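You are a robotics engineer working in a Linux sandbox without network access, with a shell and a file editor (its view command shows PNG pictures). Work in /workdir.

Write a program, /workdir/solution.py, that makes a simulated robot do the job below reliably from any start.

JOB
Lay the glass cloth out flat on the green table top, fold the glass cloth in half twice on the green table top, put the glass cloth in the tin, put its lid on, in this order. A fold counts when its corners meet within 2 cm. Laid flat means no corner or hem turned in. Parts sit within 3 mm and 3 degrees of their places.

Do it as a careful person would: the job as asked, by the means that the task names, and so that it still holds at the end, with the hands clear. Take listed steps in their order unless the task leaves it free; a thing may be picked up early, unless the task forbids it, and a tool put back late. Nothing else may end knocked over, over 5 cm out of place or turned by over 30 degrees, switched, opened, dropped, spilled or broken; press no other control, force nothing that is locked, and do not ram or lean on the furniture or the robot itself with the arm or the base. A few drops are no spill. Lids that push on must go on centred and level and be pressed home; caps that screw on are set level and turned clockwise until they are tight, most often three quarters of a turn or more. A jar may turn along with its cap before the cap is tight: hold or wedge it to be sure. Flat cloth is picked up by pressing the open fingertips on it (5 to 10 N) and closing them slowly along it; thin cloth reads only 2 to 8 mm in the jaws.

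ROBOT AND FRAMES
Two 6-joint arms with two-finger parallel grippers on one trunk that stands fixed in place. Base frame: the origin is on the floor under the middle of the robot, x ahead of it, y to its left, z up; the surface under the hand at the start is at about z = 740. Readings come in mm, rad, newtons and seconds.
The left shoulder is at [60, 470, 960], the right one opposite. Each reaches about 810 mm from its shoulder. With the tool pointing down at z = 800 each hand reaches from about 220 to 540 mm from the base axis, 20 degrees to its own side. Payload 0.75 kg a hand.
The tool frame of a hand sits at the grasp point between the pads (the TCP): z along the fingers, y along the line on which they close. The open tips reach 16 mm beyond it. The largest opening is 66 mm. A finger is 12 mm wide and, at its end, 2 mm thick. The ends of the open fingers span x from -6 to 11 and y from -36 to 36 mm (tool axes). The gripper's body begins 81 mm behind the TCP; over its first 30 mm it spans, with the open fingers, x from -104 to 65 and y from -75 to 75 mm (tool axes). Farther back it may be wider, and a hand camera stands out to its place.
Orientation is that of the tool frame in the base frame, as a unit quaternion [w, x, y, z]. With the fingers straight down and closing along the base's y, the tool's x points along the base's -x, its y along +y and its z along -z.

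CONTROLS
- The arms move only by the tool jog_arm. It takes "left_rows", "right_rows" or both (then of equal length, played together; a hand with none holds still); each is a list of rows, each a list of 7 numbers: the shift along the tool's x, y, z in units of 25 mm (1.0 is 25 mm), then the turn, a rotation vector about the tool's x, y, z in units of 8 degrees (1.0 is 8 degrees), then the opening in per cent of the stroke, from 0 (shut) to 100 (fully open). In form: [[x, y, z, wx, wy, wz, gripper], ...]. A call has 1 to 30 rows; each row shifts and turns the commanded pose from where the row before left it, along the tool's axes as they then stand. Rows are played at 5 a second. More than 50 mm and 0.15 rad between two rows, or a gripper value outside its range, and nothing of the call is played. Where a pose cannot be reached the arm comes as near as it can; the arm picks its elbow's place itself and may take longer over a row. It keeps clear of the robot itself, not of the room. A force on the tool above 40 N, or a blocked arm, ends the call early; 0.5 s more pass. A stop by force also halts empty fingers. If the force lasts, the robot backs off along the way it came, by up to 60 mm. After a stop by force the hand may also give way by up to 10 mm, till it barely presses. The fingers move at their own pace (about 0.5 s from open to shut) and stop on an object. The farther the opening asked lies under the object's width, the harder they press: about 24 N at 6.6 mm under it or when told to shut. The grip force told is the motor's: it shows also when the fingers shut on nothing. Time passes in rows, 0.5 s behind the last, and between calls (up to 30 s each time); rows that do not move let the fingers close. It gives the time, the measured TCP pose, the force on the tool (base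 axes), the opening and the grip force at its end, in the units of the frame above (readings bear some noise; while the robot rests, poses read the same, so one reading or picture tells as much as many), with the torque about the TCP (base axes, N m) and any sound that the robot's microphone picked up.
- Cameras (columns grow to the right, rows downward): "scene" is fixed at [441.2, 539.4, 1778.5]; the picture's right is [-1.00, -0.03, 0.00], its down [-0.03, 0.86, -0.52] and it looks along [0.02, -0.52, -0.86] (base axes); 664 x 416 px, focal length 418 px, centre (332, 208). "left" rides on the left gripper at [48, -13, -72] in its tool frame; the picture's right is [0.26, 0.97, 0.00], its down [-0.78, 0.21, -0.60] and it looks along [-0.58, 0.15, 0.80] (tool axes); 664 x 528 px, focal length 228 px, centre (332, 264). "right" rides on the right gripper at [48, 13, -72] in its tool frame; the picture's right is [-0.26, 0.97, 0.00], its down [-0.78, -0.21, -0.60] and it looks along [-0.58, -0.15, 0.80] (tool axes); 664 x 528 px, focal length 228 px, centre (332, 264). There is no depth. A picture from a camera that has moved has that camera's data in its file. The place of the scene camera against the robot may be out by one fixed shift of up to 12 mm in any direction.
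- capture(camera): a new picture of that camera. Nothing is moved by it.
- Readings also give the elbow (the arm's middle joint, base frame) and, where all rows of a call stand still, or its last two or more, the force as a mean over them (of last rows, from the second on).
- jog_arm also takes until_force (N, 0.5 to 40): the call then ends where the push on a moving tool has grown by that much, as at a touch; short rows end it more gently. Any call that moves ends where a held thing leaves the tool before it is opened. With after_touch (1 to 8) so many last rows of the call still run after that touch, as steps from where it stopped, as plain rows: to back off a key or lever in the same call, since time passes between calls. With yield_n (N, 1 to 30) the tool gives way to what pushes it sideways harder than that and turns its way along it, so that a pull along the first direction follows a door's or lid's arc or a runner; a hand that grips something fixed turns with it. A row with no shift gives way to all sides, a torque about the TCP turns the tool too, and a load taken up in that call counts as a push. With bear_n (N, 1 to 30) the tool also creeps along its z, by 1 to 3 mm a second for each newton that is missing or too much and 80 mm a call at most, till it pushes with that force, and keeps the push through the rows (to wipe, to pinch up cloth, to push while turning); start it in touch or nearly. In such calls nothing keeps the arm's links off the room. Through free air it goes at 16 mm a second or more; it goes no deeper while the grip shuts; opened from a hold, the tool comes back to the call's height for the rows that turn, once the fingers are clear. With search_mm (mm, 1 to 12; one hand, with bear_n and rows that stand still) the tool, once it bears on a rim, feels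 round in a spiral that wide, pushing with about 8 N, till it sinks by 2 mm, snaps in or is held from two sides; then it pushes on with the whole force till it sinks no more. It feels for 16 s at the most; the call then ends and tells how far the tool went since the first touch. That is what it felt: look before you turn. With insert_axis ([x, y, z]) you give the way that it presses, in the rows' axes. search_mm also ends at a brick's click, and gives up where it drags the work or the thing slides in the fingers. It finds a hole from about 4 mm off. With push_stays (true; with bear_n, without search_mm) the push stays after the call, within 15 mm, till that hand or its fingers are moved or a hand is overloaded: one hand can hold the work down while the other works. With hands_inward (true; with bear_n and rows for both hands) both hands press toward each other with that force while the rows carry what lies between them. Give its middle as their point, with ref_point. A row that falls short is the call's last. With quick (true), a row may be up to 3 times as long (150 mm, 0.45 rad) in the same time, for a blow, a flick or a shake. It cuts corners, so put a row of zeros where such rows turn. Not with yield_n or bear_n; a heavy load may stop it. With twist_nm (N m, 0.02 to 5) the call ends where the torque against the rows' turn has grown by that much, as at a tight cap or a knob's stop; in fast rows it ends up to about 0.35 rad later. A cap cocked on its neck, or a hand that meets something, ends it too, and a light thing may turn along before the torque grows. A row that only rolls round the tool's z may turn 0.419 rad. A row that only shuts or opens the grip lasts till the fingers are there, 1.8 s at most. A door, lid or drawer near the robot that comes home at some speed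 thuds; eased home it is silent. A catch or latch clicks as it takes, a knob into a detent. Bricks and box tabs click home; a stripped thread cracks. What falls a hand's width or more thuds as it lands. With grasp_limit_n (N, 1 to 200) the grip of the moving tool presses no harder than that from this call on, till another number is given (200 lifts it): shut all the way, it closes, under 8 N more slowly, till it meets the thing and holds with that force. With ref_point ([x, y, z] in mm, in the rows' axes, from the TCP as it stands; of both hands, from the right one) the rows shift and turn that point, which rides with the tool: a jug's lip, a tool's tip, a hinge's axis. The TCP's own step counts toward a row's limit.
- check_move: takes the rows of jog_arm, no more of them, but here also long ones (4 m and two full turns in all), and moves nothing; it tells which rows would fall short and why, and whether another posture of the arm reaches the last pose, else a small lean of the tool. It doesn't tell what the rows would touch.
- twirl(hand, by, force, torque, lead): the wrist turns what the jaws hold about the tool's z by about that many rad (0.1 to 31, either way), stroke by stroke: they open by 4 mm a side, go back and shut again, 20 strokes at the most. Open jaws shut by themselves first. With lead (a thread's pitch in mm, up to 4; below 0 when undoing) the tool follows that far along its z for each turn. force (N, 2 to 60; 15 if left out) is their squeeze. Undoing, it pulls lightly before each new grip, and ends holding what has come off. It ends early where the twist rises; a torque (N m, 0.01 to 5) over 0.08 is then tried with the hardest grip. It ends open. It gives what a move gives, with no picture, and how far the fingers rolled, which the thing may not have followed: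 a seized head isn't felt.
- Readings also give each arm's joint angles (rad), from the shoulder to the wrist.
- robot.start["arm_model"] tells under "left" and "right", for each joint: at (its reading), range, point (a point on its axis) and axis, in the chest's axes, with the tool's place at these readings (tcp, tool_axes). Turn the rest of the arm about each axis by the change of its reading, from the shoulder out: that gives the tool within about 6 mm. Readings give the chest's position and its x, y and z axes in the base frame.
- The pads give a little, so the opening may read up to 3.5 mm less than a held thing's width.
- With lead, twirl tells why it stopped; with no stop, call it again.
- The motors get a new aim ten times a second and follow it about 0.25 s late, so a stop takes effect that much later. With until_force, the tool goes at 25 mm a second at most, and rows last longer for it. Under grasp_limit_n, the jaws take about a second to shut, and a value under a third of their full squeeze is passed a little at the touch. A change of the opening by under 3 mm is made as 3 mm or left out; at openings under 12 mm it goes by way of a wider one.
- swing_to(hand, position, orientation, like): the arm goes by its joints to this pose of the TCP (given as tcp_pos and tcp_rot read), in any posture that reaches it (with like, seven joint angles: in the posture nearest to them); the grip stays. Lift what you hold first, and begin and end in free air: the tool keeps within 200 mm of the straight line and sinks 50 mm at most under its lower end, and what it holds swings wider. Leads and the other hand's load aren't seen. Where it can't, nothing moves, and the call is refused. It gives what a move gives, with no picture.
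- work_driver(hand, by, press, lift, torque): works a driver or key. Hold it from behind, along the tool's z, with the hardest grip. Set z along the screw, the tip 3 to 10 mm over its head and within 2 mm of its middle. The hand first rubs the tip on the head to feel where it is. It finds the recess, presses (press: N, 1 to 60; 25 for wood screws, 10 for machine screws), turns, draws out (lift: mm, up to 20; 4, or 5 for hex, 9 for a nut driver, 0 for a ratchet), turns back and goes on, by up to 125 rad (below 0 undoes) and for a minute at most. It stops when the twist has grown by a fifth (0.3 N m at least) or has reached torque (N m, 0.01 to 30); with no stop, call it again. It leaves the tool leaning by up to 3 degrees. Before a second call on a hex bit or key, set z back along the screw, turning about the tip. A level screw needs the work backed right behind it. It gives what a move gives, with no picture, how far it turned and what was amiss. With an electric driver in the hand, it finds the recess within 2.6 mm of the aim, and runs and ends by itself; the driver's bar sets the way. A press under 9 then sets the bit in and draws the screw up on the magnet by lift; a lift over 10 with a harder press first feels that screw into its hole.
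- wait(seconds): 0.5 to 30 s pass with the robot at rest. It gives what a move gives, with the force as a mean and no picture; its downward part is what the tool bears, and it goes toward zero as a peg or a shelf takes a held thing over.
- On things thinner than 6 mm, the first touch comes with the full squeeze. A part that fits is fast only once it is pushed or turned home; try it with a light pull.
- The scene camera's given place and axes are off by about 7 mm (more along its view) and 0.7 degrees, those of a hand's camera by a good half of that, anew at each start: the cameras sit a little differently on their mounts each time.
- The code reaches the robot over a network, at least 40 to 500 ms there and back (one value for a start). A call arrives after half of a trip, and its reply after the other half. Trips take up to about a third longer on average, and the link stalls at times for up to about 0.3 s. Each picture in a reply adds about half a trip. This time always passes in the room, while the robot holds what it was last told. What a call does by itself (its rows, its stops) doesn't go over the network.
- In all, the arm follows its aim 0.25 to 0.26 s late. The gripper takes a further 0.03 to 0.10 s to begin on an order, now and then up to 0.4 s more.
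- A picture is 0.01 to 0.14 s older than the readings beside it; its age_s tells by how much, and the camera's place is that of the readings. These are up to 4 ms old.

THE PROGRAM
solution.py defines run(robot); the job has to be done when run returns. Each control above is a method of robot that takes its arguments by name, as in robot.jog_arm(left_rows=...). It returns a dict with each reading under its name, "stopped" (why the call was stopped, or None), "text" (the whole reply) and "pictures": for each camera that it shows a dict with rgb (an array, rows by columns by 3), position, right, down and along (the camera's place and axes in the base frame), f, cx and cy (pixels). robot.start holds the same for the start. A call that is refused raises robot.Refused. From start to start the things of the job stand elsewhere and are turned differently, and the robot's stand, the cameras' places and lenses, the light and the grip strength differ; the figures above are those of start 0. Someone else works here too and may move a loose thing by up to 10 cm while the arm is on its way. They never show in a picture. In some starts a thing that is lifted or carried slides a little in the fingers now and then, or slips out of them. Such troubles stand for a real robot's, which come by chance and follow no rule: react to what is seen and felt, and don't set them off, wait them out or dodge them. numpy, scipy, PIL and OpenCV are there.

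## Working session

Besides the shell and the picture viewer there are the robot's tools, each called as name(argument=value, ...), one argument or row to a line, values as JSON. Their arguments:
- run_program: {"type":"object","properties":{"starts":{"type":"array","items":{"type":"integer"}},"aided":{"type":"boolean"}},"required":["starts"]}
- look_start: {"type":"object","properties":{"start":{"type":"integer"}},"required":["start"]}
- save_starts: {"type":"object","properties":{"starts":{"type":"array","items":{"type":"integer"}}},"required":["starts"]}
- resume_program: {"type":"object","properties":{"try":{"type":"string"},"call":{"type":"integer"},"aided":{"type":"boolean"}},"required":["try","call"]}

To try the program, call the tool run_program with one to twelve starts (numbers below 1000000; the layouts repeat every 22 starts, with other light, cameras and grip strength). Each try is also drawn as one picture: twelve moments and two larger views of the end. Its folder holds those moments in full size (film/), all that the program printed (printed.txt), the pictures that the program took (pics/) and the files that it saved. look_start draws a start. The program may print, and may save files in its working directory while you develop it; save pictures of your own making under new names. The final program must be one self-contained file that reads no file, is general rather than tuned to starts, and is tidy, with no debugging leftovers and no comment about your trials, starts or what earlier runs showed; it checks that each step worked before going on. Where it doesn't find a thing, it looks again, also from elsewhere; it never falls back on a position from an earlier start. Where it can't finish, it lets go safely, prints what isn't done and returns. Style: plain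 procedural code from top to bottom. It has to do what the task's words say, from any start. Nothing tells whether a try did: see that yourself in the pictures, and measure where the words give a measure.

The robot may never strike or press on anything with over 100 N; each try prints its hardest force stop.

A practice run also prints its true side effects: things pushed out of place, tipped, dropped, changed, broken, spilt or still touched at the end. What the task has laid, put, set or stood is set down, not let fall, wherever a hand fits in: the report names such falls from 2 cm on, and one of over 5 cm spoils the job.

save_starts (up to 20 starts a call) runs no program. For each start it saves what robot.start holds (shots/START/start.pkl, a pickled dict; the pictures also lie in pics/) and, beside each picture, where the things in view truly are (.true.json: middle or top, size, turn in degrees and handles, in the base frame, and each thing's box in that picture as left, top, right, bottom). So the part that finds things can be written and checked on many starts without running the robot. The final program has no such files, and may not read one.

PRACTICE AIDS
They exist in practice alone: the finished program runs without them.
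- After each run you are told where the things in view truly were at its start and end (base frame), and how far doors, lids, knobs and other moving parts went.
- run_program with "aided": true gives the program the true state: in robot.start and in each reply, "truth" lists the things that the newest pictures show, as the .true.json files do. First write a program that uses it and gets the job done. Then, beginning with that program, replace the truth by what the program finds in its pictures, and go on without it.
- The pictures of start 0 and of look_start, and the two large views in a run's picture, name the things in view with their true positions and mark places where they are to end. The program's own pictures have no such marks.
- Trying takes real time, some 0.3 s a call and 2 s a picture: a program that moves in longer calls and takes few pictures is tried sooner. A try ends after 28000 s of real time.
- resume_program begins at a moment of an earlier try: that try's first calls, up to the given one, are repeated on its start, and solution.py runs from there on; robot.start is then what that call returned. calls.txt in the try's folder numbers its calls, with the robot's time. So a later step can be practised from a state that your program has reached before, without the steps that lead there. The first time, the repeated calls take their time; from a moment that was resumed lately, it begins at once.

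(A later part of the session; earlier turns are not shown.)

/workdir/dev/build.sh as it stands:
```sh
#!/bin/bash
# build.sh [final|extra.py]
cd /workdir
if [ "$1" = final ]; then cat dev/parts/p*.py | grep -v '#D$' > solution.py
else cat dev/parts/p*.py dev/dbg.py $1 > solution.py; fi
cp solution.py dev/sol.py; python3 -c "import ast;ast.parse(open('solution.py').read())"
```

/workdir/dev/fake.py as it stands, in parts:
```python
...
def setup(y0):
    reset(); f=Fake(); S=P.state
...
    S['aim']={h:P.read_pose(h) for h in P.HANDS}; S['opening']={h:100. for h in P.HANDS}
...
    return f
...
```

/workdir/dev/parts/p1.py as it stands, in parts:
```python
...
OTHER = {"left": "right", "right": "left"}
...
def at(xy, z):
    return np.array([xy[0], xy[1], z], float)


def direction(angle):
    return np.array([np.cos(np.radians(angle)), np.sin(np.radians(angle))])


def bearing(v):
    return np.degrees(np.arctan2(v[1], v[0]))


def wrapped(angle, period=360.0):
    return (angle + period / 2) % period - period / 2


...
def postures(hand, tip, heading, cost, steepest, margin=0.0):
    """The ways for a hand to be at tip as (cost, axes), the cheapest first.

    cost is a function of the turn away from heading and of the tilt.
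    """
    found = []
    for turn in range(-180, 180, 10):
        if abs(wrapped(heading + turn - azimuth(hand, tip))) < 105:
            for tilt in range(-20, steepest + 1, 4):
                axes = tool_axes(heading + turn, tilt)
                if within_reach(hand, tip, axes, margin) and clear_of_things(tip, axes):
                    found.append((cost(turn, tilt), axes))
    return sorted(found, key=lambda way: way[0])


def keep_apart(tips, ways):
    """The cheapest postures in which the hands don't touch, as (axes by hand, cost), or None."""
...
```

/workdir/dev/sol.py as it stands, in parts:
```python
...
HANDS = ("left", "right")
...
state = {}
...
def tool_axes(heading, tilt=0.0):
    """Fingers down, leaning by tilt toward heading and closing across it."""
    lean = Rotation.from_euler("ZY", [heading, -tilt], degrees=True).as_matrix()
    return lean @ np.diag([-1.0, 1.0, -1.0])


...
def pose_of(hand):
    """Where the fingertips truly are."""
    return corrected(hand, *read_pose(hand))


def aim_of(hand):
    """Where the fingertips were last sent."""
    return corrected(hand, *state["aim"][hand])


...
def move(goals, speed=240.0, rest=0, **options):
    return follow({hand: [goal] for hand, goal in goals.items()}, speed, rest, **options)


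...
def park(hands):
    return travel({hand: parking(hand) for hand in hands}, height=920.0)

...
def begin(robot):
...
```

View /workdir/view/b.png

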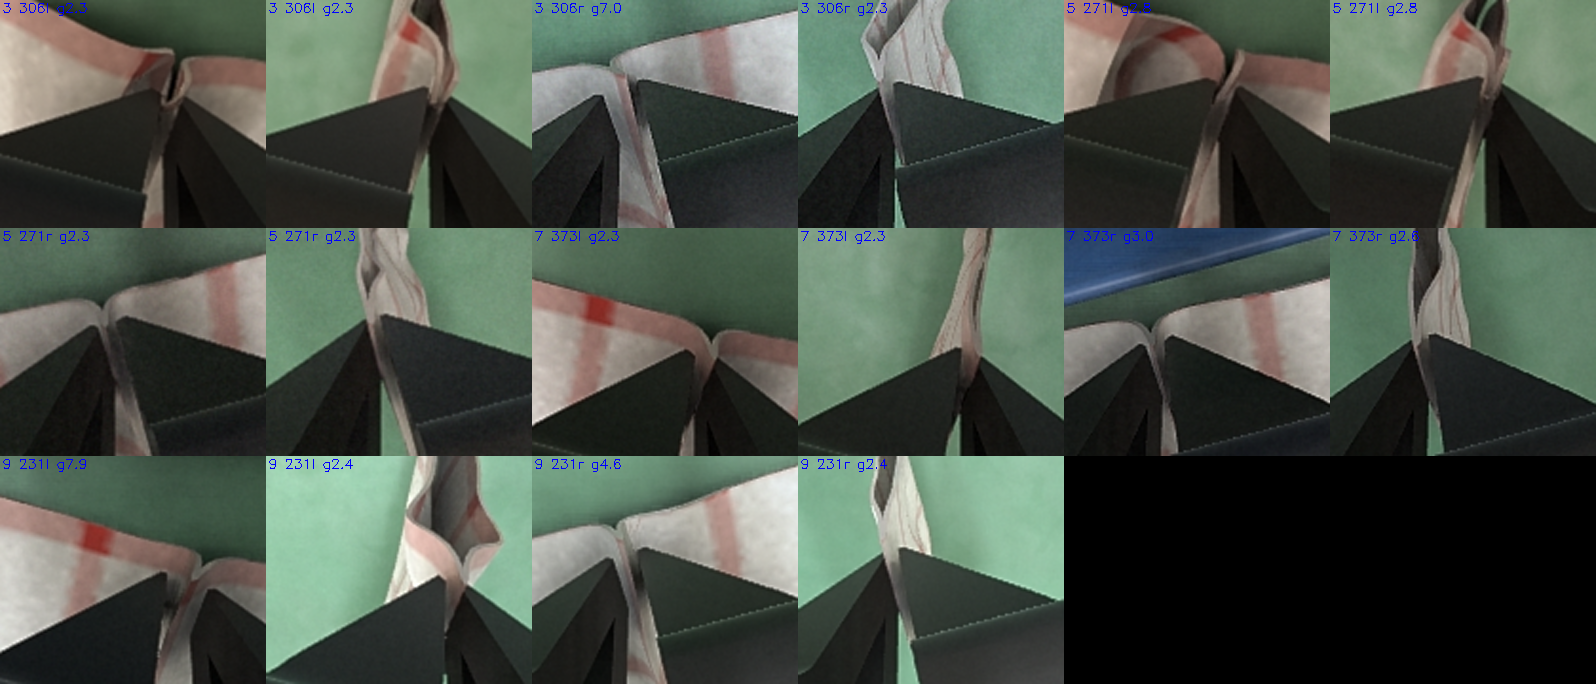

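```bash
cd /workdir && cat > dev/x6.py <<'EOF'

FLAT_TRIES=8; PRESS_PICS=False
def extra(r):
    print('   keys',[k for k in r if not k.startswith(('left_','right_','chest')) and k not in('time','text','pictures')], r['stopped'])
    print('   text',[l for l in r['text'].split('\n') if not l.startswith(('left_','right_','chest','time'))])
def lag(tag):
    print(tag,'t',state['readings']['time'],pose_of('right')[0].round(1),(pose_of('right')[0]-aim_of('right')[0]).round(1)); extra(state['readings'])
def swing(hand):
    tcp,axes=state['aim'][hand]; x,y,z,w=Rotation.from_matrix(axes).as_quat()
    for like in (list(state['readings'][hand+'_joint angles']),):
        try: state['readings']=state['robot'].swing_to(hand=hand,position=[float(v) for v in tcp],orientation=[w,x,y,z],like=like)
        except state['robot'].Refused as e: print('refused',e)
def run(robot):
    begin(robot)
    park(HANDS); lag('parked')
    move({'right':(np.array([215.,-137,860]),tool_axes(0),None)}); lag('above')
    print(robot.check_move(right_rows=[[0,0,1,0,0,0,100]]*5)['text'][-600:])
    move({'right':(np.array([215.,-137,745]),None,None)}); lag('down')
    move({'right':(np.array([215.,-137,860]),None,None)}); lag('up')
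    swing('right'); lag('swung')
    move({'right':(np.array([215.,-137,870]),None,None)}); lag('up')
    move({'right':(np.array([560.,-137,870]),None,None)}); lag('far')
    move({'right':(np.array([560.,-137,950]),None,None)}); lag('far')
    move({'right':(np.array([585.,-137,950]),None,None)}); lag('far2')
    move({'right':(np.array([400.,-137,900]),None,None)}); lag('back')
    swing('right'); lag('swung')
    for y in (0,-137,-300):
      for x in (200,215,230,245):
        move({'right':(np.array([x,y,900.]),tool_axes(0),None)}); swing('right')
        t=robot.check_move(right_rows=[[0,0,.4,0,0,0,100]]*19)['text']; print(x,y,t[-260:].replace('\n','|'))
EOF
dev/build.sh dev/x6.py
```

```text
(no output)
```

run_program(
  starts=[5],
)

```text
start 5: the program ran to its end; ended at 37 s after 48 calls; force stops 0; side effects: none; picture: runs/018_start5/film.png
truly, at the start (base frame, mm): glass cloth middle [574.0, 64.0, 758.0], its own corners [[491.0, 125.0, 741.0], [473.0, -9.0, 741.0], [636.0, 42.0, 741.0], [656.0, 188.0, 741.0]], 27% lying open; green table top top [570.0, 65.0, 740.0], turned 90.0 degrees; tin top [410.0, -280.0, 744.0], turned -90.0 degrees; tin lid middle [559.0, 361.0, 757.0], turned 133.0 degrees; tin middle [410.0, -280.0, 765.0], turned -90.0 degrees
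truly, at the end (base frame, mm): glass cloth middle [574.0, 64.0, 758.0], its own corners [[491.0, 125.0, 741.0], [473.0, -9.0, 741.0], [636.0, 42.0, 741.0], [656.0, 188.0, 741.0]], 27% lying open; green table top top [570.0, 65.0, 740.0], turned 90.0 degrees; tin top [410.0, -280.0, 744.0], turned -90.0 degrees; tin lid middle [559.0, 361.0, 757.0], turned 133.0 degrees; tin middle [410.0, -280.0, 765.0], turned -90.0 degrees; lagging sleeve middle [500.0, -648.0, 772.0], turned -90.0 degrees
4.3] [ 1.1 -2.9 -5.7]
   keys ['stopped'] None
   text []
200 0 right hand would fall short: row 13, 14, 15, 16, 17, 18, 19 (row 13: the arm would meet the robot's body; short by 4.0 mm and 0.0 rad; no clear posture reaches the last pose from here; it does with the tool turned by [0.0, 0.524, 0.0] rad about the base axes)
215 0 right hand would fall short: row 16, 17, 18, 19 (row 16: the arm would meet the robot's body; short by 10.0 mm and 0.0 rad; no clear posture reaches the last pose from here; it does with the tool turned by [0.0, 0.262, 0.0] rad about the base axes)
230 0 right hand would fall short: row 16, 17, 18, 19 (row 16: the arm would meet the robot's body; short by 7.0 mm and 0.0 rad; no clear posture reaches the last pose from here; it does with the tool turned by [-0.192, 0.192, 0.0] rad about the base axes)
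245 0 every row is in reach
200 -137 right hand would fall short: row 13, 14, 15, 16, 17, 18, 19 (row 13: the arm would meet the robot's body; short by 4.0 mm and 0.0 rad; no clear posture reaches the last pose from here; it does with the tool turned by [0.0, 0.524, 0.0] rad about the base axes)
215 -137 right hand would fall short: row 16, 17, 18, 19 (row 16: the arm would meet the robot's body; short by 10.0 mm and 0.0 rad; no clear posture reaches the last pose from here; it does with the tool turned by [0.0, 0.262, 0.0] rad about the base axes)
230 -137 right hand would fall short: row 16, 17, 18, 19 (row 16: the arm would meet the robot's body; short by 7.0 mm and 0.0 rad; no clear posture reaches the last pose from here; it does with the tool turned by [-0.192, 0.192, 0.0] rad about the base axes)
245 -137 every row is in reach
200 -300 right hand would fall short: row 13, 14, 15, 16, 17, 18, 19 (row 13: the arm would meet the robot's body; short by 4.0 mm and 0.0 rad; no clear posture reaches the last pose from here; it does with the tool turned by [0.0, 0.524, 0.0] rad about the base axes)
215 -300 right hand would fall short: row 16, 17, 18, 19 (row 16: the arm would meet the robot's body; short by 10.0 mm and 0.0 rad; no clear posture reaches the last pose from here; it does with the tool turned by [0.0, 0.262, 0.0] rad about the base axes)
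230 -300 right hand would fall short: row 16, 17, 18, 19 (row 16: the arm would meet the robot's body; short by 7.0 mm and 0.0 rad; no clear posture reaches the last pose from here; it does with the tool turned by [-0.192, 0.192, 0.0] rad about the base axes)
245 -300 every row is in reach
```

```bash
cd /workdir && head -42 runs/018_start5/printed.txt | cut -c1-420
```

```text
parked t 2.8 [ 152.1 -199.8  931.2] [2.1 0.2 1.2]
   keys ['stopped', "left joints allow a turn about the tool's z of", "right joints allow a turn about the tool's z of"] None
   text ["left joints allow a turn about the tool's z of: [2.967, -2.967]", "right joints allow a turn about the tool's z of: [2.967, -2.967]"]
above t 5.2 [ 210.8 -138.1  862.1] [-4.2 -1.1  2.1]
   keys ['stopped', "right joints allow a turn about the tool's z of"] None
   text ["right joints allow a turn about the tool's z of: [1.92, -4.189]"]
right hand would fall short: row 5 (row 5: the arm would meet the robot's body; short by 10.0 mm and 0.0 rad; no clear posture reaches the last pose from here; it does with the tool turned by [-0.192, 0.192, 0.0] rad about the base axes)
down t 6.4 [ 215.  -131.1  752.1] [-0.   5.9  7.1]
   keys ['stopped', "right joints allow a turn about the tool's z of"] None
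   text ["right joints allow a turn about the tool's z of: [0.175, -0.175]"]
up t 7.6 [ 212.7 -140.8  852.2] [-2.3 -3.8 -7.8]
   keys ['stopped', "right joints allow a turn about the tool's z of"] None
   text ["right joints allow a turn about the tool's z of: [1.92, -4.189]"]
swung t 8.3 [ 211.6 -142.1  852.6] [-3.4 -5.1 -7.4]
   keys ['stopped'] None
   text []
up t 9.1 [ 210.9 -143.6  855.6] [ -4.1  -6.6 -14.4]
   keys ['stopped', "right joints allow a turn about the tool's z of"] None
   text ["right joints allow a turn about the tool's z of: [1.92, -4.189]"]
far t 11.5 [ 543.3 -138.5  860.2] [-16.7  -1.5  -9.8]
   keys ['stopped', 'right hand out of reach, approached as far as the arm can', "right joints allow a turn about the tool's z of"] None
   text ['right hand out of reach, approached as far as the arm can: row 8 (row 8: the arm is stretched; short by 14.0 mm and 0.0 rad)', "right joints allow a turn about the tool's z of: [2.443, -3.665]"]
far t 12.2 [ 540.8 -140.4  862.2] [0. 0. 0.]
   keys ['stopped', 'right hand out of reach, approached as far as the arm can', "right joints allow a turn about the tool's z of"] None
   text ['right hand out of reach, approached as far as the arm can: row 1 (row 1: the arm is stretched; short by 30.0 mm and 0.0 rad)', "right joints allow a turn about the tool's z of: [2.443, -3.665]"]
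far2 t 13.0 [ 541.  -140.4  862.5] [0. 0. 0.]
   keys ['stopped', 'right hand out of reach, approached as far as the arm can', "right joints allow a turn about the tool's z of"] None
   text ['right hand out of reach, approached as far as the arm can: row 1 (row 1: the arm is stretched; short by 30.0 mm and 0.0 rad)', "right joints allow a turn about the tool's z of: [2.443, -3.491]"]
back t 14.5 [ 406.2 -136.7  899.9] [ 6.2  0.3 -0.1]
   keys ['stopped', "right joints allow a turn about the tool's z of"] None
   text ["right joints allow a turn about the tool's z of: [2.269, -3.665]"]
swung t 15.3 [ 401.1 -139.9  894.3] [ 1.1 -2.9 -5.7]
   keys ['stopped'] None
   text []
200 0 right hand would fall short: row 13, 14, 15, 16, 17, 18, 19 (row 13: the arm would meet the robot's body; short by 4.0 mm and 0.0 rad; no clear posture reaches the last pose from here; it does with the tool turned by [0.0, 0.524, 0.0] rad about the base axes)
215 0 right hand would fall short: row 16, 17, 18, 19 (row 16: the arm would meet the robot's body; short by 10.0 mm and 0.0 rad; no clear posture reaches the last pose from here; it does with the tool turned by [0.0, 0.262, 0.0] rad about the base axes)
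230 0 right hand would fall short: row 16, 17, 18, 19 (row 16: the arm would meet the robot's body; short by 7.0 mm and 0.0 rad; no clear posture reaches the last pose from here; it does with the tool turned by [-0.192, 0.192, 0.0] rad about the base axes)
245 0 every row is in reach
200 -137 right hand would fall short: row 13, 14, 15, 16, 17, 18, 19 (row 13: the arm would meet the robot's body; short by 4.0 mm and 0.0 rad; no clear posture reaches the last pose from here; it does with the tool turned by [0.0, 0.524, 0.0] rad about the base axes)
215 -137 right hand would fall short: row 16, 17, 18, 19 (row 16: the arm would meet the robot's body; short by 10.0 mm and 0.0 rad; no clear posture reaches the last pose from here; it does with the tool turned by [0.0, 0.262, 0.0] rad about the base axes)
230 -137 right hand would fall short: row 16, 17, 18, 19 (row 16: the arm would meet the robot's body; short by 7.0 mm and 0.0 rad; no clear posture reaches the last pose from here; it does with the tool turned by [-0.192, 0.192, 0.0] rad about the base axes)
245 -137 every row is in reach
```

```bash
cd /workdir && cat dev/fake.py; sed -i 's/^STAND_FRONT, STAND_TOP = .*/STAND_FRONT, STAND_TOP = 184.0, 865.0/; s/if abs(wrapped(heading + turn - azimuth(hand, tip))) < 105:/if abs(wrapped(heading + turn - azimuth(hand, tip))) < 145:/' dev/parts/p1.py; dev/build.sh dev/x4.py; cat > /tmp/t2.py <<'EOF'
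import sys,os; sys.path.insert(0,'/workdir/dev'); os.environ['DLOG']='/tmp/log.txt'
import fake, sol as S, numpy as np
def d(a): return 'hd %4.0f tl %3.0f'%(S.bearing(-a[:,0]),np.degrees(np.arcsin(-a[2,0])))
for y0,m in((-35,0),(-135,-60),(165,138)):
  f=fake.setup(y0)
  for al in (0,20,30,45):
   for sg in (1,-1):
    if al==0 and sg<0: continue
    a=sg*al; u=S.direction(a); cx=245+86*np.cos(np.radians(al))+173*np.sin(np.radians(al))
    for cy in (m,):
      c=np.array([cx,cy]); out=[]
      for near in S.HANDS:
        spots={near:dict(place=c-86*u,inset=9*u,closing=a+90,care=1.),S.OTHER[near]:dict(place=c+86*u,inset=-9*u,closing=a+90,care=1.)}
        tips={h:S.at(s['place']+s['inset'],740) for h,s in spots.items()}
        ways={h:S.postures(h,tips[h],s['closing']+90,lambda turn,tilt:(tilt**2/30+.3*abs(tilt)+abs(S.wrapped(turn,180))),40,10) for h,s in spots.items()}
        p=S.keep_apart(tips,ways)
        if p: out.append((p[1],'near '+near,'L',d(p[0]['left']),'R',d(p[0]['right'])))
      print(y0,a,c.round(),min(out) if out else None)
EOF
python3 /tmp/t2.py
```

```text
import sys; sys.path.insert(0,'/workdir/dev')
from off import *
from scipy.spatial.transform import Rotation as Rot
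class Fake:
    Refused=RuntimeError
    def __init__(s,verbose=True):
        s.pose={h:(P.parking(h)[0]-P.parking(h)[1]@P.TIP,P.parking(h)[1]) for h in P.HANDS}; s.g={h:66. for h in P.HANDS}; s.t=0; s.mingap=999; s.bad=0; s.held=2.5
    def read(s):
        r={'time':s.t,'stopped':None,'text':''}
        for h,(p,R) in s.pose.items():
            x,y,z,w=Rot.from_matrix(R).as_quat(); tip=p+R@P.TIP
            r.update({h+'_tcp_pos':list(p),h+'_tcp_rot':[w,x,y,z],h+'_grip_width':s.g[h],h+'_force':[0,0,max(0,742-tip[2])*1.5]})
        return r
    def jog_arm(s,**k):
        n=max(len(v) for a,v in k.items() if a.endswith('_rows')); assert n<=30
        for i in range(n):
            for h in P.HANDS:
                if h+'_rows' in k:
                    r=np.array(k[h+'_rows'][i]); p,R=s.pose[h]
                    assert np.linalg.norm(r[:3])<=2 and np.linalg.norm(r[3:6])*8<=8.59
                    s.pose[h]=(p+R@r[:3]*25,R@Rot.from_rotvec(np.radians(r[3:6]*8)).as_matrix()); s.g[h]=max(s.held,r[6]*.66)
                    p,R=s.pose[h]
                    if not P.within_reach(h,p+R@P.TIP,R,-8) or not P.clear_of_things(p+R@P.TIP+[3,0,8],R): s.bad+=1; s.where=(h,p+R@P.TIP,P.within_reach(h,p+R@P.TIP,R,-8))
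            s.mingap=min(s.mingap,P.gap_between(*[P.arm_balls(h,p+R@P.TIP,R) for h,(p,R) in s.pose.items()]))
        s.t+=n*.2+.7
        return s.read()
    def report(s,tag):
        print('%-8s t %.0f gap %.0f bad %d'%(tag,s.t,s.mingap,s.bad),s.where if s.bad else '',' | '.join(show(*P.aim_of(h)) for h in P.HANDS)); s.mingap=999; s.bad=0
def show(p,R): return '(%.0f %.0f %.0f) h%.0f t%.0f'%(*p,P.bearing(-R[:,0]),np.degrees(np.arcsin(-R[2,0])))
CONF={-35:0,65:33,-135:-88,-85:-42,165:138}
def setup(y0):
    reset(); f=Fake(); S=P.state
    S.update(robot=f,readings=f.read(),tin=np.array([410.,y0-345,0]),middle=CONF[y0],lid=np.array([450,min(y0+378,CONF[y0]+377),0.]),top=np.array([[220.,y0-490],[920,y0+490]]))
    S['aim']={h:P.read_pose(h) for h in P.HANDS}; S['opening']={h:100. for h in P.HANDS}
    P.PRESS_PICS=False; P.held_closeups=lambda *a:None; P.snap=lambda *a:None; P.edge_below=lambda h,c:c; P.true_cloth=lambda *a:None; P.corner_below=lambda h,c:c
    return f
def corner(x,y,inw,i=0): return dict(place=np.array([x,y],float),inward=inw,angles=np.array([95,92,90.]),index=i)
def rect(x0,x1,y0,y1):
    o=np.vstack([np.linspace(a,b,int(np.linalg.norm(np.subtract(a,b))),endpoint=False) for a,b in(((x0,y0),(x1,y0)),((x1,y0),(x1,y1)),((x1,y1),(x0,y1)),((x0,y1),(x0,y0)))])
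    return dict(outline=o,seen=np.ones(len(o),bool),centre=o.mean(0),area=(x1-x0)*(y1-y0))
-35 0 [331.   0.] (np.float64(122.80033157725572), 'near right', 'L', 'hd   50 tl -20', 'R', 'hd  -50 tl  -0')
-35 20 [385.   0.] (np.float64(73.93496197975956), 'near right', 'L', 'hd -110 tl  16', 'R', 'hd -160 tl   4')
-35 -20 [385.   0.] (np.float64(73.93496197975955), 'near left', 'L', 'hd  160 tl   4', 'R', 'hd  110 tl  16')
-35 30 [406.   0.] (np.float64(79.73333333333332), 'near right', 'L', 'hd   70 tl -16', 'R', 'hd   30 tl  24')
-35 -30 [406.   0.] (np.float64(79.73333333333332), 'near left', 'L', 'hd  -30 tl  24', 'R', 'hd  -70 tl -16')
-35 45 [428.   0.] (np.float64(59.73333333333333), 'near right', 'L', 'hd   65 tl -16', 'R', 'hd   45 tl  24')
-35 -45 [428.   0.] (np.float64(59.73333333333333), 'near left', 'L', 'hd  -45 tl  24', 'R', 'hd  -65 tl -16')
-135 0 [331. -60.] (np.float64(78.39453308569136), 'near left', 'L', 'hd   50 tl  -0', 'R', 'hd   -0 tl -12')
-135 20 [385. -60.] (np.float64(105.46666666666667), 'near right', 'L', 'hd -100 tl  32', 'R', 'hd -160 tl   4')
-135 -20 [385. -60.] (np.float64(39.06666666666666), 'near left', 'L', 'hd  -20 tl  28', 'R', 'hd  -20 tl  -8')
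-135 30 [406. -60.] (np.float64(114.53333333333333), 'near right', 'L', 'hd  -90 tl  28', 'R', 'hd -170 tl  -0')
-135 -30 [406. -60.] (np.float64(39.06666666666666), 'near left', 'L', 'hd  -30 tl  28', 'R', 'hd  -30 tl  -8')
-135 45 [428. -60.] (np.float64(114.53333333333333), 'near right', 'L', 'hd  -95 tl  28', 'R', 'hd -175 tl  -0')
-135 -45 [428. -60.] (np.float64(39.06666666666666), 'near left', 'L', 'hd  -45 tl  28', 'R', 'hd  -45 tl  -8')
165 0 [331. 138.] (np.float64(143.47185739519912), 'near right', 'L', 'hd  180 tl  32', 'R', 'hd  110 tl  24')
165 20 [385. 138.] (np.float64(39.06666666666666), 'near right', 'L', 'hd   20 tl  -8', 'R', 'hd   20 tl  28')
165 -20 [385. 138.] (np.float64(124.0), 'near right', 'L', 'hd  -20 tl  -0', 'R', 'hd   50 tl  36')
165 30 [406. 138.] (np.float64(39.06666666666666), 'near right', 'L', 'hd   30 tl  -8', 'R', 'hd   30 tl  28')
165 -30 [406. 138.] (np.float64(166.56181634801285), 'near left', 'L', 'hd  -30 tl  20', 'R', 'hd   40 tl  40')
165 45 [428. 138.] (np.float64(39.06666666666666), 'near right', 'L', 'hd   45 tl  -8', 'R', 'hd   45 tl  28')
165 -45 [428. 138.] (np.float64(159.5034801065095), 'near left', 'L', 'hd  -55 tl  20', 'R', 'hd   75 tl  40')
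```

```bash
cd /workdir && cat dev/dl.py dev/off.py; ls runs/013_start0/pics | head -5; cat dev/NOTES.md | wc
```

```text
import pickle,glob,cv2,numpy as np,json,os
from scipy.spatial.transform import Rotation as Rot
def load(run):
    caps=pickle.load(open(run+'/caps.pkl','rb'))
    fs=sorted(f for f in glob.glob(run+'/pics/*.png') if not os.path.basename(f).startswith('000_'))
    for c,f in zip(caps,fs):
        assert f.endswith(c['cam']+'.png'),(f,c['cam'])
        c['pic']['rgb']=cv2.imread(f)[...,::-1].copy(); c['file']=f
    return caps
def camR(p): return np.array([p['right'],p['down'],p['along']]).T
def proj(p,X):
    q=(np.atleast_2d(X)-p['position'])@camR(p); return q[:,:2]/q[:,2:]*p['f']+[p['cx'],p['cy']]
def thing(c,name):
    for t in c['truth']:
        if t['name']==name and 'centre' in t: return t
def grid(ims,cols,out):
    H=max(i.shape[0] for i in ims);W=max(i.shape[1] for i in ims)
    M=np.zeros(((len(ims)+cols-1)//cols*H,cols*W,3),np.uint8)
    for k,im in enumerate(ims): M[k//cols*H:k//cols*H+im.shape[0],k%cols*W:k%cols*W+im.shape[1]]=im
    cv2.imwrite('/workdir/view/'+out+'.png',M[...,::-1])
def rough_cloth(rgb):
    f=cv2.GaussianBlur(rgb.astype(np.float32),(0,0),0.8)+4
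    L=np.log(f); g=L[...,1]-(L[...,0]+L[...,2])/2; b=L[...,2]-L[...,0]
    gm=np.median(g[g>0.18]); v=np.median(f[...,1][g>0.18])
    return ((g<gm*.5)&(b<0.3)&(f.max(2)>0.5*v)).astype(np.uint8)
# offline helpers
import os,sys,glob,pickle
os.environ['DLOG']='/tmp/dlog.txt'; os.environ['DPRE']='/tmp/dd/d'
os.system('rm -rf /tmp/dd /tmp/dlog.txt; mkdir -p /tmp/dd')
sys.path.insert(0,'/workdir/dev')
import numpy as np, cv2, dl
import sol as P
np.set_printoptions(suppress=True,linewidth=200,precision=1)
def reset():
    P.state.clear()
    P.state.update({'shoulder':{'left':np.array([60.,470,960]),'right':np.array([60.,-470,960])},'offsets':{c:np.zeros(6) for c in('scene','left','right')},'mount':{h:np.zeros(3) for h in P.HANDS},'mounts seen':{h:[] for h in P.HANDS},'table colour':{},'sightings':[]})
def shot(c,cal=False):
    P.state['readings']=c['read']
    s=P.prepare(c['cam'],c['pic'])
    if cal:
        P.state['offsets']=c['cal']['offsets']; P.state['mount']=dict(c['cal']['mount'])
        for k in('tin','top'):
            if c['cal'].get(k) is not None: P.state[k]=c['cal'][k]
    for t in c['truth'] or []:
        if 'centre' in t: P._D['truth'][t['name']]=t
    return s
def sheet(out,cols=6,sc=1.,pat='/tmp/dd/d*.png'):
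    ims=[cv2.imread(f) for f in sorted(glob.glob(pat))]
    dl.grid([cv2.resize(i,None,fx=sc,fy=sc,interpolation=cv2.INTER_AREA)[...,::-1] for i in ims],cols,out)
000_left.json
000_left.png
000_right.json
000_right.png
000_scene.json
     11     184    1089
```

```bash
cd /workdir; ls; ls dev dev/parts; wc -l dev/parts/*; cat dev/build.sh; cat dev/parts/p1.py
```

```text
cnt
dev
pics
runs
shots
solution.py
start0
view
dev:
build.sh
c1.py
c2.py
c3.py
c4.py
c5.py
c6.py
dbg.py
dl.py
e1.py
e2.py
e3.py
e4.py
fake.py
lg.sh
lib0.py
m.py
mv.py
off.py
parts
parts_v1
pin.py
pp.py
rel.py
sol.py
summ.py
sv.py
t1.py
t2.py
t3.py
t4.py
v1.py
x1.py
x2.py
x3.py
x4.py
x5.py
x6.py

dev/parts:
p1.py
p2.py
p3.py
p4.py
p5.py
p6.py
p9.py
  348 dev/parts/p1.py
  236 dev/parts/p2.py
   75 dev/parts/p3.py
  143 dev/parts/p4.py
  411 dev/parts/p5.py
   55 dev/parts/p6.py
   17 dev/parts/p9.py
 1285 total
#!/bin/bash
# build.sh [final|extra.py]
cd /workdir
if [ "$1" = final ]; then cat dev/parts/p*.py | grep -v '#D$' > solution.py
else cat dev/parts/p*.py dev/dbg.py $1 > solution.py; fi
cp solution.py dev/sol.py; python3 -c "import ast;ast.parse(open('solution.py').read())"
"""Lay the glass cloth flat, fold it twice, put it in the tin and put the lid on.

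Lengths are in mm and angles in degrees; places are in the base frame. The pose
of a hand is the point between its fingertips together with the tool's axes.
"""
import cv2
import numpy as np
from scipy.ndimage import gaussian_filter1d, map_coordinates
from scipy.optimize import least_squares
from scipy.spatial.transform import Rotation

HANDS = ("left", "right")
SIDE = {"left": 1.0, "right": -1.0}
OTHER = {"left": "right", "right": "left"}
UP = np.array([0.0, 0.0, 1.0])

# The arms and their grippers.
UPPER_ARM, FOREARM, WRIST_TO_TCP = 305.9, 300.0, 200.0
STROKE = 66.0
TIP = np.array([4.0, 0.0, 16.0])
GRIPPER_HULL = np.array([[x, s * y, z] for s in (1, -1) for x, y, z in (
    (56, 27, -64), (68, 27, -80), (20, 75, -81), (-20, 75, -81),
    (-104, 25, -81), (-132, 25, -105), (18, 45, -40), (-18, 45, -40))], float)
GRIPPER_BALLS = np.array([
    (0, 0, -5, 20), (0, 22, -50, 20), (0, -22, -50, 20), (58, 0, -76, 32), (-50, 0, -118, 20),
    (-102, 0, -116, 33), (0, 0, -130, 38), (0, 0, -165, 40), (0, 0, -200, 45),
    *((0, y, -95, 22) for y in (-60, -30, 0, 30, 60))], float)
STAND_FRONT, STAND_TOP = 184.0, 865.0

# The things of the job.
TABLE = 740.0
CLOTH = 346.0
TIN_HALF, TIN_RIM = 112.7, 790.0
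LID_HALF, LID_PLATE, KNOB_TOP, KNOB_WIDTH = 114.0, 751.0, 774.0, 24.0

state = {}


class Unfinished(Exception):
    """A step of the job cannot be done."""


# ---------------------------------------------------------------- geometry

def unit(v):
    return np.asarray(v, float) / (np.linalg.norm(v) + 1e-9)


def at(xy, z):
    return np.array([xy[0], xy[1], z], float)


def direction(angle):
    return np.array([np.cos(np.radians(angle)), np.sin(np.radians(angle))])


def bearing(v):
    return np.degrees(np.arctan2(v[1], v[0]))


def wrapped(angle, period=360.0):
    return (angle + period / 2) % period - period / 2


def about_z(angle):
    return Rotation.from_euler("z", angle, degrees=True).as_matrix()


def tool_axes(heading, tilt=0.0):
    """Fingers down, leaning by tilt toward heading and closing across it."""
    lean = Rotation.from_euler("ZY", [heading, -tilt], degrees=True).as_matrix()
    return lean @ np.diag([-1.0, 1.0, -1.0])


# ---------------------------------------------------------------- arm model

def azimuth(hand, place):
    return bearing(np.asarray(place)[:2] - state["shoulder"][hand][:2])


def joint_lines(hand, tcp, axes):
    """Axis and a point on it for each of the six joints, from the shoulder out."""
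    shoulder = state["shoulder"][hand]
    wrist = tcp - WRIST_TO_TCP * axes[:, 2]
    arm = wrist - shoulder
    out, span = unit(at(arm, 0)), np.linalg.norm(arm)
    cosine = (span ** 2 + UPPER_ARM ** 2 - FOREARM ** 2) / (2 * span * UPPER_ARM)
    rise = np.arctan2(arm[2], arm @ out) + np.arccos(min(cosine, 1.0))
    elbow = shoulder + UPPER_ARM * (np.cos(rise) * out + np.sin(rise) * UP)
    forearm, across = unit(wrist - elbow), np.cross(UP, out)
    return [(UP, shoulder), (across, shoulder), (across, elbow), (forearm, wrist),
            (unit(np.cross(forearm, axes[:, 2])), wrist), (axes[:, 2], wrist)]


def within_reach(hand, tip, axes, margin=0.0):
    lines = joint_lines(hand, tip - axes @ TIP, axes)
    (_, shoulder), (across, _), (_, elbow), (forearm, wrist), (bend, _), _ = lines
    return (np.linalg.norm(wrist - shoulder) < 586 - margin
            and elbow[2] > shoulder[2] + 60
            and -0.5 < forearm @ axes[:, 2] < 0.975 and bend @ across > 0.25)


def misalignment(lines, offsets):
    """Rigid motion of the tool that results from offsets of the joint readings."""
    turn, shift = np.eye(3), np.zeros(3)
    for (axis, point), offset in list(zip(lines, offsets))[::-1]:
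        step = cv2.Rodrigues(np.radians(offset) * axis)[0]
        turn, shift = step @ turn, step @ (shift - point) + point
    return turn, shift


def read_pose(hand):
    w, x, y, z = state["readings"][hand + "_tcp_rot"]
    return (np.array(state["readings"][hand + "_tcp_pos"], float),
            Rotation.from_quat([x, y, z, w]).as_matrix())


def corrected(hand, tcp, axes):
    turn, shift = misalignment(joint_lines(hand, tcp, axes), state["offsets"][hand])
    return turn @ (tcp + axes @ TIP) + shift, turn @ axes


def pose_of(hand):
    """Where the fingertips truly are."""
    return corrected(hand, *read_pose(hand))


def aim_of(hand):
    """Where the fingertips were last sent."""
    return corrected(hand, *state["aim"][hand])


def as_read(hand, tip, axes):
    """The readings at which the fingertips truly have this pose."""
    tcp, read = tip - axes @ TIP, axes
    for _ in range(4):
        turn, shift = misalignment(joint_lines(hand, tcp, read), state["offsets"][hand])
        tcp, read = turn.T @ (tip - axes @ TIP - shift), turn.T @ axes
    return tcp, read


def turn_between(hand, start, end):
    """The turn from one pose to another (in tool axes) that does not pass the wrist's stop."""
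    turn = Rotation.from_matrix(start[1].T @ end[1]).as_rotvec()
    (base, roll), (last_base, last_roll) = (
        (azimuth(hand, tip), wrapped(bearing(axes[:, 1]) - 90 - azimuth(hand, tip)))
        for tip, axes in (start[:2], end[:2]))
    if abs(wrapped(last_base - base) + last_roll - roll) > 180:
        turn -= 2 * np.pi * unit(turn)
    return turn


def clear_of_things(tip, axes):
    """Whether the gripper's body stays off the table, the stand and the tin."""
    body = tip + (GRIPPER_HULL - TIP) @ axes.T
    if body[:, 2].min() < TABLE + 20:
        return False
    if np.any((body[:, 0] < STAND_FRONT) & (body[:, 2] < STAND_TOP)):
        return False
    if "tin" not in state:
        return True
    body = np.vstack([body, tip, tip - 40 * axes[:, 2]])
    over_tin = square_distance(body[:, :2], state["tin"]) < TIN_HALF + 15
    return not np.any(over_tin & (body[:, 2] < TIN_RIM + 10))


def square_distance(points, place):
    """Half the side of the square about place (x, y, yaw) on which each point lies."""
    return np.abs((points - place[:2]) @ about_z(place[2])[:2, :2]).max(axis=-1)


def least_tilt(hand, tip, heading, low=0, high=45, margin=0.0):
    """The most upright tilt with which the hand gets there, or None."""
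    for tilt in range(low, high + 1, 3):
        axes = tool_axes(heading, tilt)
        if within_reach(hand, tip, axes, margin):
            return tilt if clear_of_things(tip, axes) else None
    return None


def arm_balls(hand, tip, axes):
    """Balls (x, y, z, radius) that cover the gripper and the forearm."""
    tcp = tip - axes @ TIP
    (_, elbow), (_, wrist) = joint_lines(hand, tcp, axes)[2:4]
    return np.vstack([np.c_[tcp + GRIPPER_BALLS[:, :3] @ axes.T, GRIPPER_BALLS[:, 3]],
                      np.c_[np.linspace(wrist, elbow, 6)[1:], np.full(5, 48.0)]])


def gap_between(one, other):
    """The free space between two arms given as balls; one may be a stack of them."""
    apart = np.linalg.norm(one[..., None, :3] - other[:, :3], axis=-1)
    return (apart - one[..., None, 3] - other[:, 3]).min(axis=(-1, -2))


def postures(hand, tip, heading, cost, steepest, margin=0.0):
    """The ways for a hand to be at tip as (cost, axes), the cheapest first.

    cost is a function of the turn away from heading and of the tilt.
    """
    found = []
    for turn in range(-180, 180, 10):
        if abs(wrapped(heading + turn - azimuth(hand, tip))) < 145:
            for tilt in range(-20, steepest + 1, 4):
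                axes = tool_axes(heading + turn, tilt)
                if within_reach(hand, tip, axes, margin) and clear_of_things(tip, axes):
                    found.append((cost(turn, tilt), axes))
    return sorted(found, key=lambda way: way[0])


def keep_apart(tips, ways):
    """The cheapest postures in which the hands don't touch, as (axes by hand, cost), or None."""
    if not all(ways.values()):
        return None
    if len(ways) == 1:
        return {hand: ways[hand][0][1] for hand in ways}, sum(w[0][0] for w in ways.values())
    balls = np.array([arm_balls("left", tips["left"], axes) for _, axes in ways["left"]])
    costs = np.array([cost for cost, _ in ways["left"]])
    best = None
    for cost, axes in ways["right"]:
        if best and cost + costs[0] >= best[1]:
            break
        gaps = gap_between(balls, arm_balls("right", tips["right"], axes))
        totals = np.where(gaps > 20, cost + costs + 1.5 * np.maximum(40 - gaps, 0), np.inf)
        if totals.min() < (best[1] if best else np.inf):
            best = {"left": ways["left"][np.argmin(totals)][1], "right": axes}, totals.min()
    return best


# ---------------------------------------------------------------- moving

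def grip_width(hand):
    return state["readings"][hand + "_grip_width"]


def follow(paths, speed=240.0, rest=0, **options):
    """Take hands through their waypoints (tip, axes, opening); None keeps a value.

    The hands' paths have equally many waypoints and are played together.
    Returns False if the motion was stopped early.
    """
    rows = {hand: [] for hand in paths}
    for waypoints in zip(*paths.values()):
        legs, count = {}, 1
        for hand, (tip, axes, opening) in zip(paths, waypoints):
            last_tip, last_axes = aim_of(hand)
            goal = as_read(hand, last_tip if tip is None else np.asarray(tip, float),
                           last_axes if axes is None else axes)
            start = state["aim"][hand]
            shift = goal[0] - start[0]
            turn = turn_between(hand, start, goal)
            count = max(count, int(np.linalg.norm(shift) / (speed / 5)) + 1,
                        int(np.degrees(np.linalg.norm(turn)) / 8.4) + 1)
            legs[hand] = (start[1], shift, turn)
            state["aim"][hand] = goal
            if opening is not None:
                state["opening"][hand] = min(100.0, 100.0 * opening / STROKE)
        for hand, (axes, shift, turn) in legs.items():
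            for _ in range(count):
                row = [*(axes.T @ shift / count / 25), *(np.degrees(turn) / count / 8)]
                rows[hand].append([float(v) for v in row + [state["opening"][hand]]])
                axes = axes @ cv2.Rodrigues(turn / count)[0]
    for hand in rows:
        rows[hand] += [[0.0] * 6 + [float(state["opening"][hand])]] * rest
    for first in range(0, len(next(iter(rows.values()))), 30):
        batch = {hand + "_rows": rows[hand][first:first + 30] for hand in rows}
        state["readings"] = state["robot"].jog_arm(**batch, **options)
        if state["readings"]["stopped"]:
            break
    arrived = not state["readings"]["stopped"]
    for hand in paths:
        if not arrived or np.linalg.norm(read_pose(hand)[0] - state["aim"][hand][0]) > 45:
            note("LOST", hand, state["readings"]["stopped"], read_pose(hand)[0], state["aim"][hand][0], state["readings"]["text"][:300])  #D
            state["aim"][hand] = read_pose(hand)
            arrived = False
    trace(paths)  #D
    return arrived


def move(goals, speed=240.0, rest=0, **options):
    return follow({hand: [goal] for hand, goal in goals.items()}, speed, rest, **options)


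def set_grip(hands, opening):
    return move({hand: (None, None, opening) for hand in hands}, rest=2)


def home_in(goals, tolerance=1.5, tries=3):
    """Bring resting fingertips onto their goals, which friction and weight hold them off.

    A goal without a height leaves the height as it is.
    """
    for _ in range(tries):
        steps = {}
        for hand, goal in goals.items():
            miss = np.zeros(3)
            miss[:len(goal)] = goal - pose_of(hand)[0][:len(goal)]
            if np.linalg.norm(miss) > tolerance:
                steps[hand] = (aim_of(hand)[0] + miss, None, None)
        if not steps or not move(steps, speed=100):
            break


def parking(hand):
    """A pose back over the stand, out of the scene camera's view of the table."""
    return np.array([150.0, SIDE[hand] * 200, 930.0]), tool_axes(-SIDE[hand] * 70), STROKE


def route(start, goal, height):
    """Waypoints from one pose to another by way of that height."""
    far = np.linalg.norm(goal[0][:2] - start[0][:2]) > 60
    rise, over = (at(p, max(p[2], height)) if far else p for p in (start[0], goal[0]))
    return [(rise, start[1], None), (over, *goal[1:]), goal]


def crowding(stages, height):
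    """How badly the arms get in each other's way if they go to these goals in turn."""
    poses, total = {hand: aim_of(hand) for hand in HANDS}, 0.0
    for goals in stages:
        paths = {hand: route(poses[hand], goals[hand], height) for hand in goals}
        for leg in range(3):
            ends = dict(poses, **{hand: paths[hand][leg][:2] for hand in goals})
            for share in np.linspace(0.125, 1, 8):
                balls = []
                for hand in HANDS:
                    (tip, axes), end = poses[hand], ends[hand][0]
                    turn = cv2.Rodrigues(share * turn_between(hand, poses[hand], ends[hand]))[0]
                    balls.append(arm_balls(hand, tip + share * (end - tip), axes @ turn))
                total += max(14 - gap_between(*balls), 0)
            poses = ends
    return total


def travel(goals, height=880.0):
    """Go to poses (tip, axes, opening), one hand after the other if they would meet."""
    choices = [[goals]]
    for hand in goals:
        other = OTHER[hand]
        in_turn = [{hand: goals[hand]}] + ([{other: goals[other]}] if other in goals else [])
        choices += [in_turn, [{other: parking(other)}] + in_turn]
    if crowding(choices[0], height) > 0:
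        choices.sort(key=lambda stages: crowding(stages, height) + 3 * len(stages))
        note("crowded", [(len(s), crowding(s, height)) for s in choices])  #D
    return all(follow({hand: route(aim_of(hand), goal, height) for hand, goal in stage.items()})
               for stage in choices[0])


def park(hands):
    return travel({hand: parking(hand) for hand in hands}, height=920.0)
```

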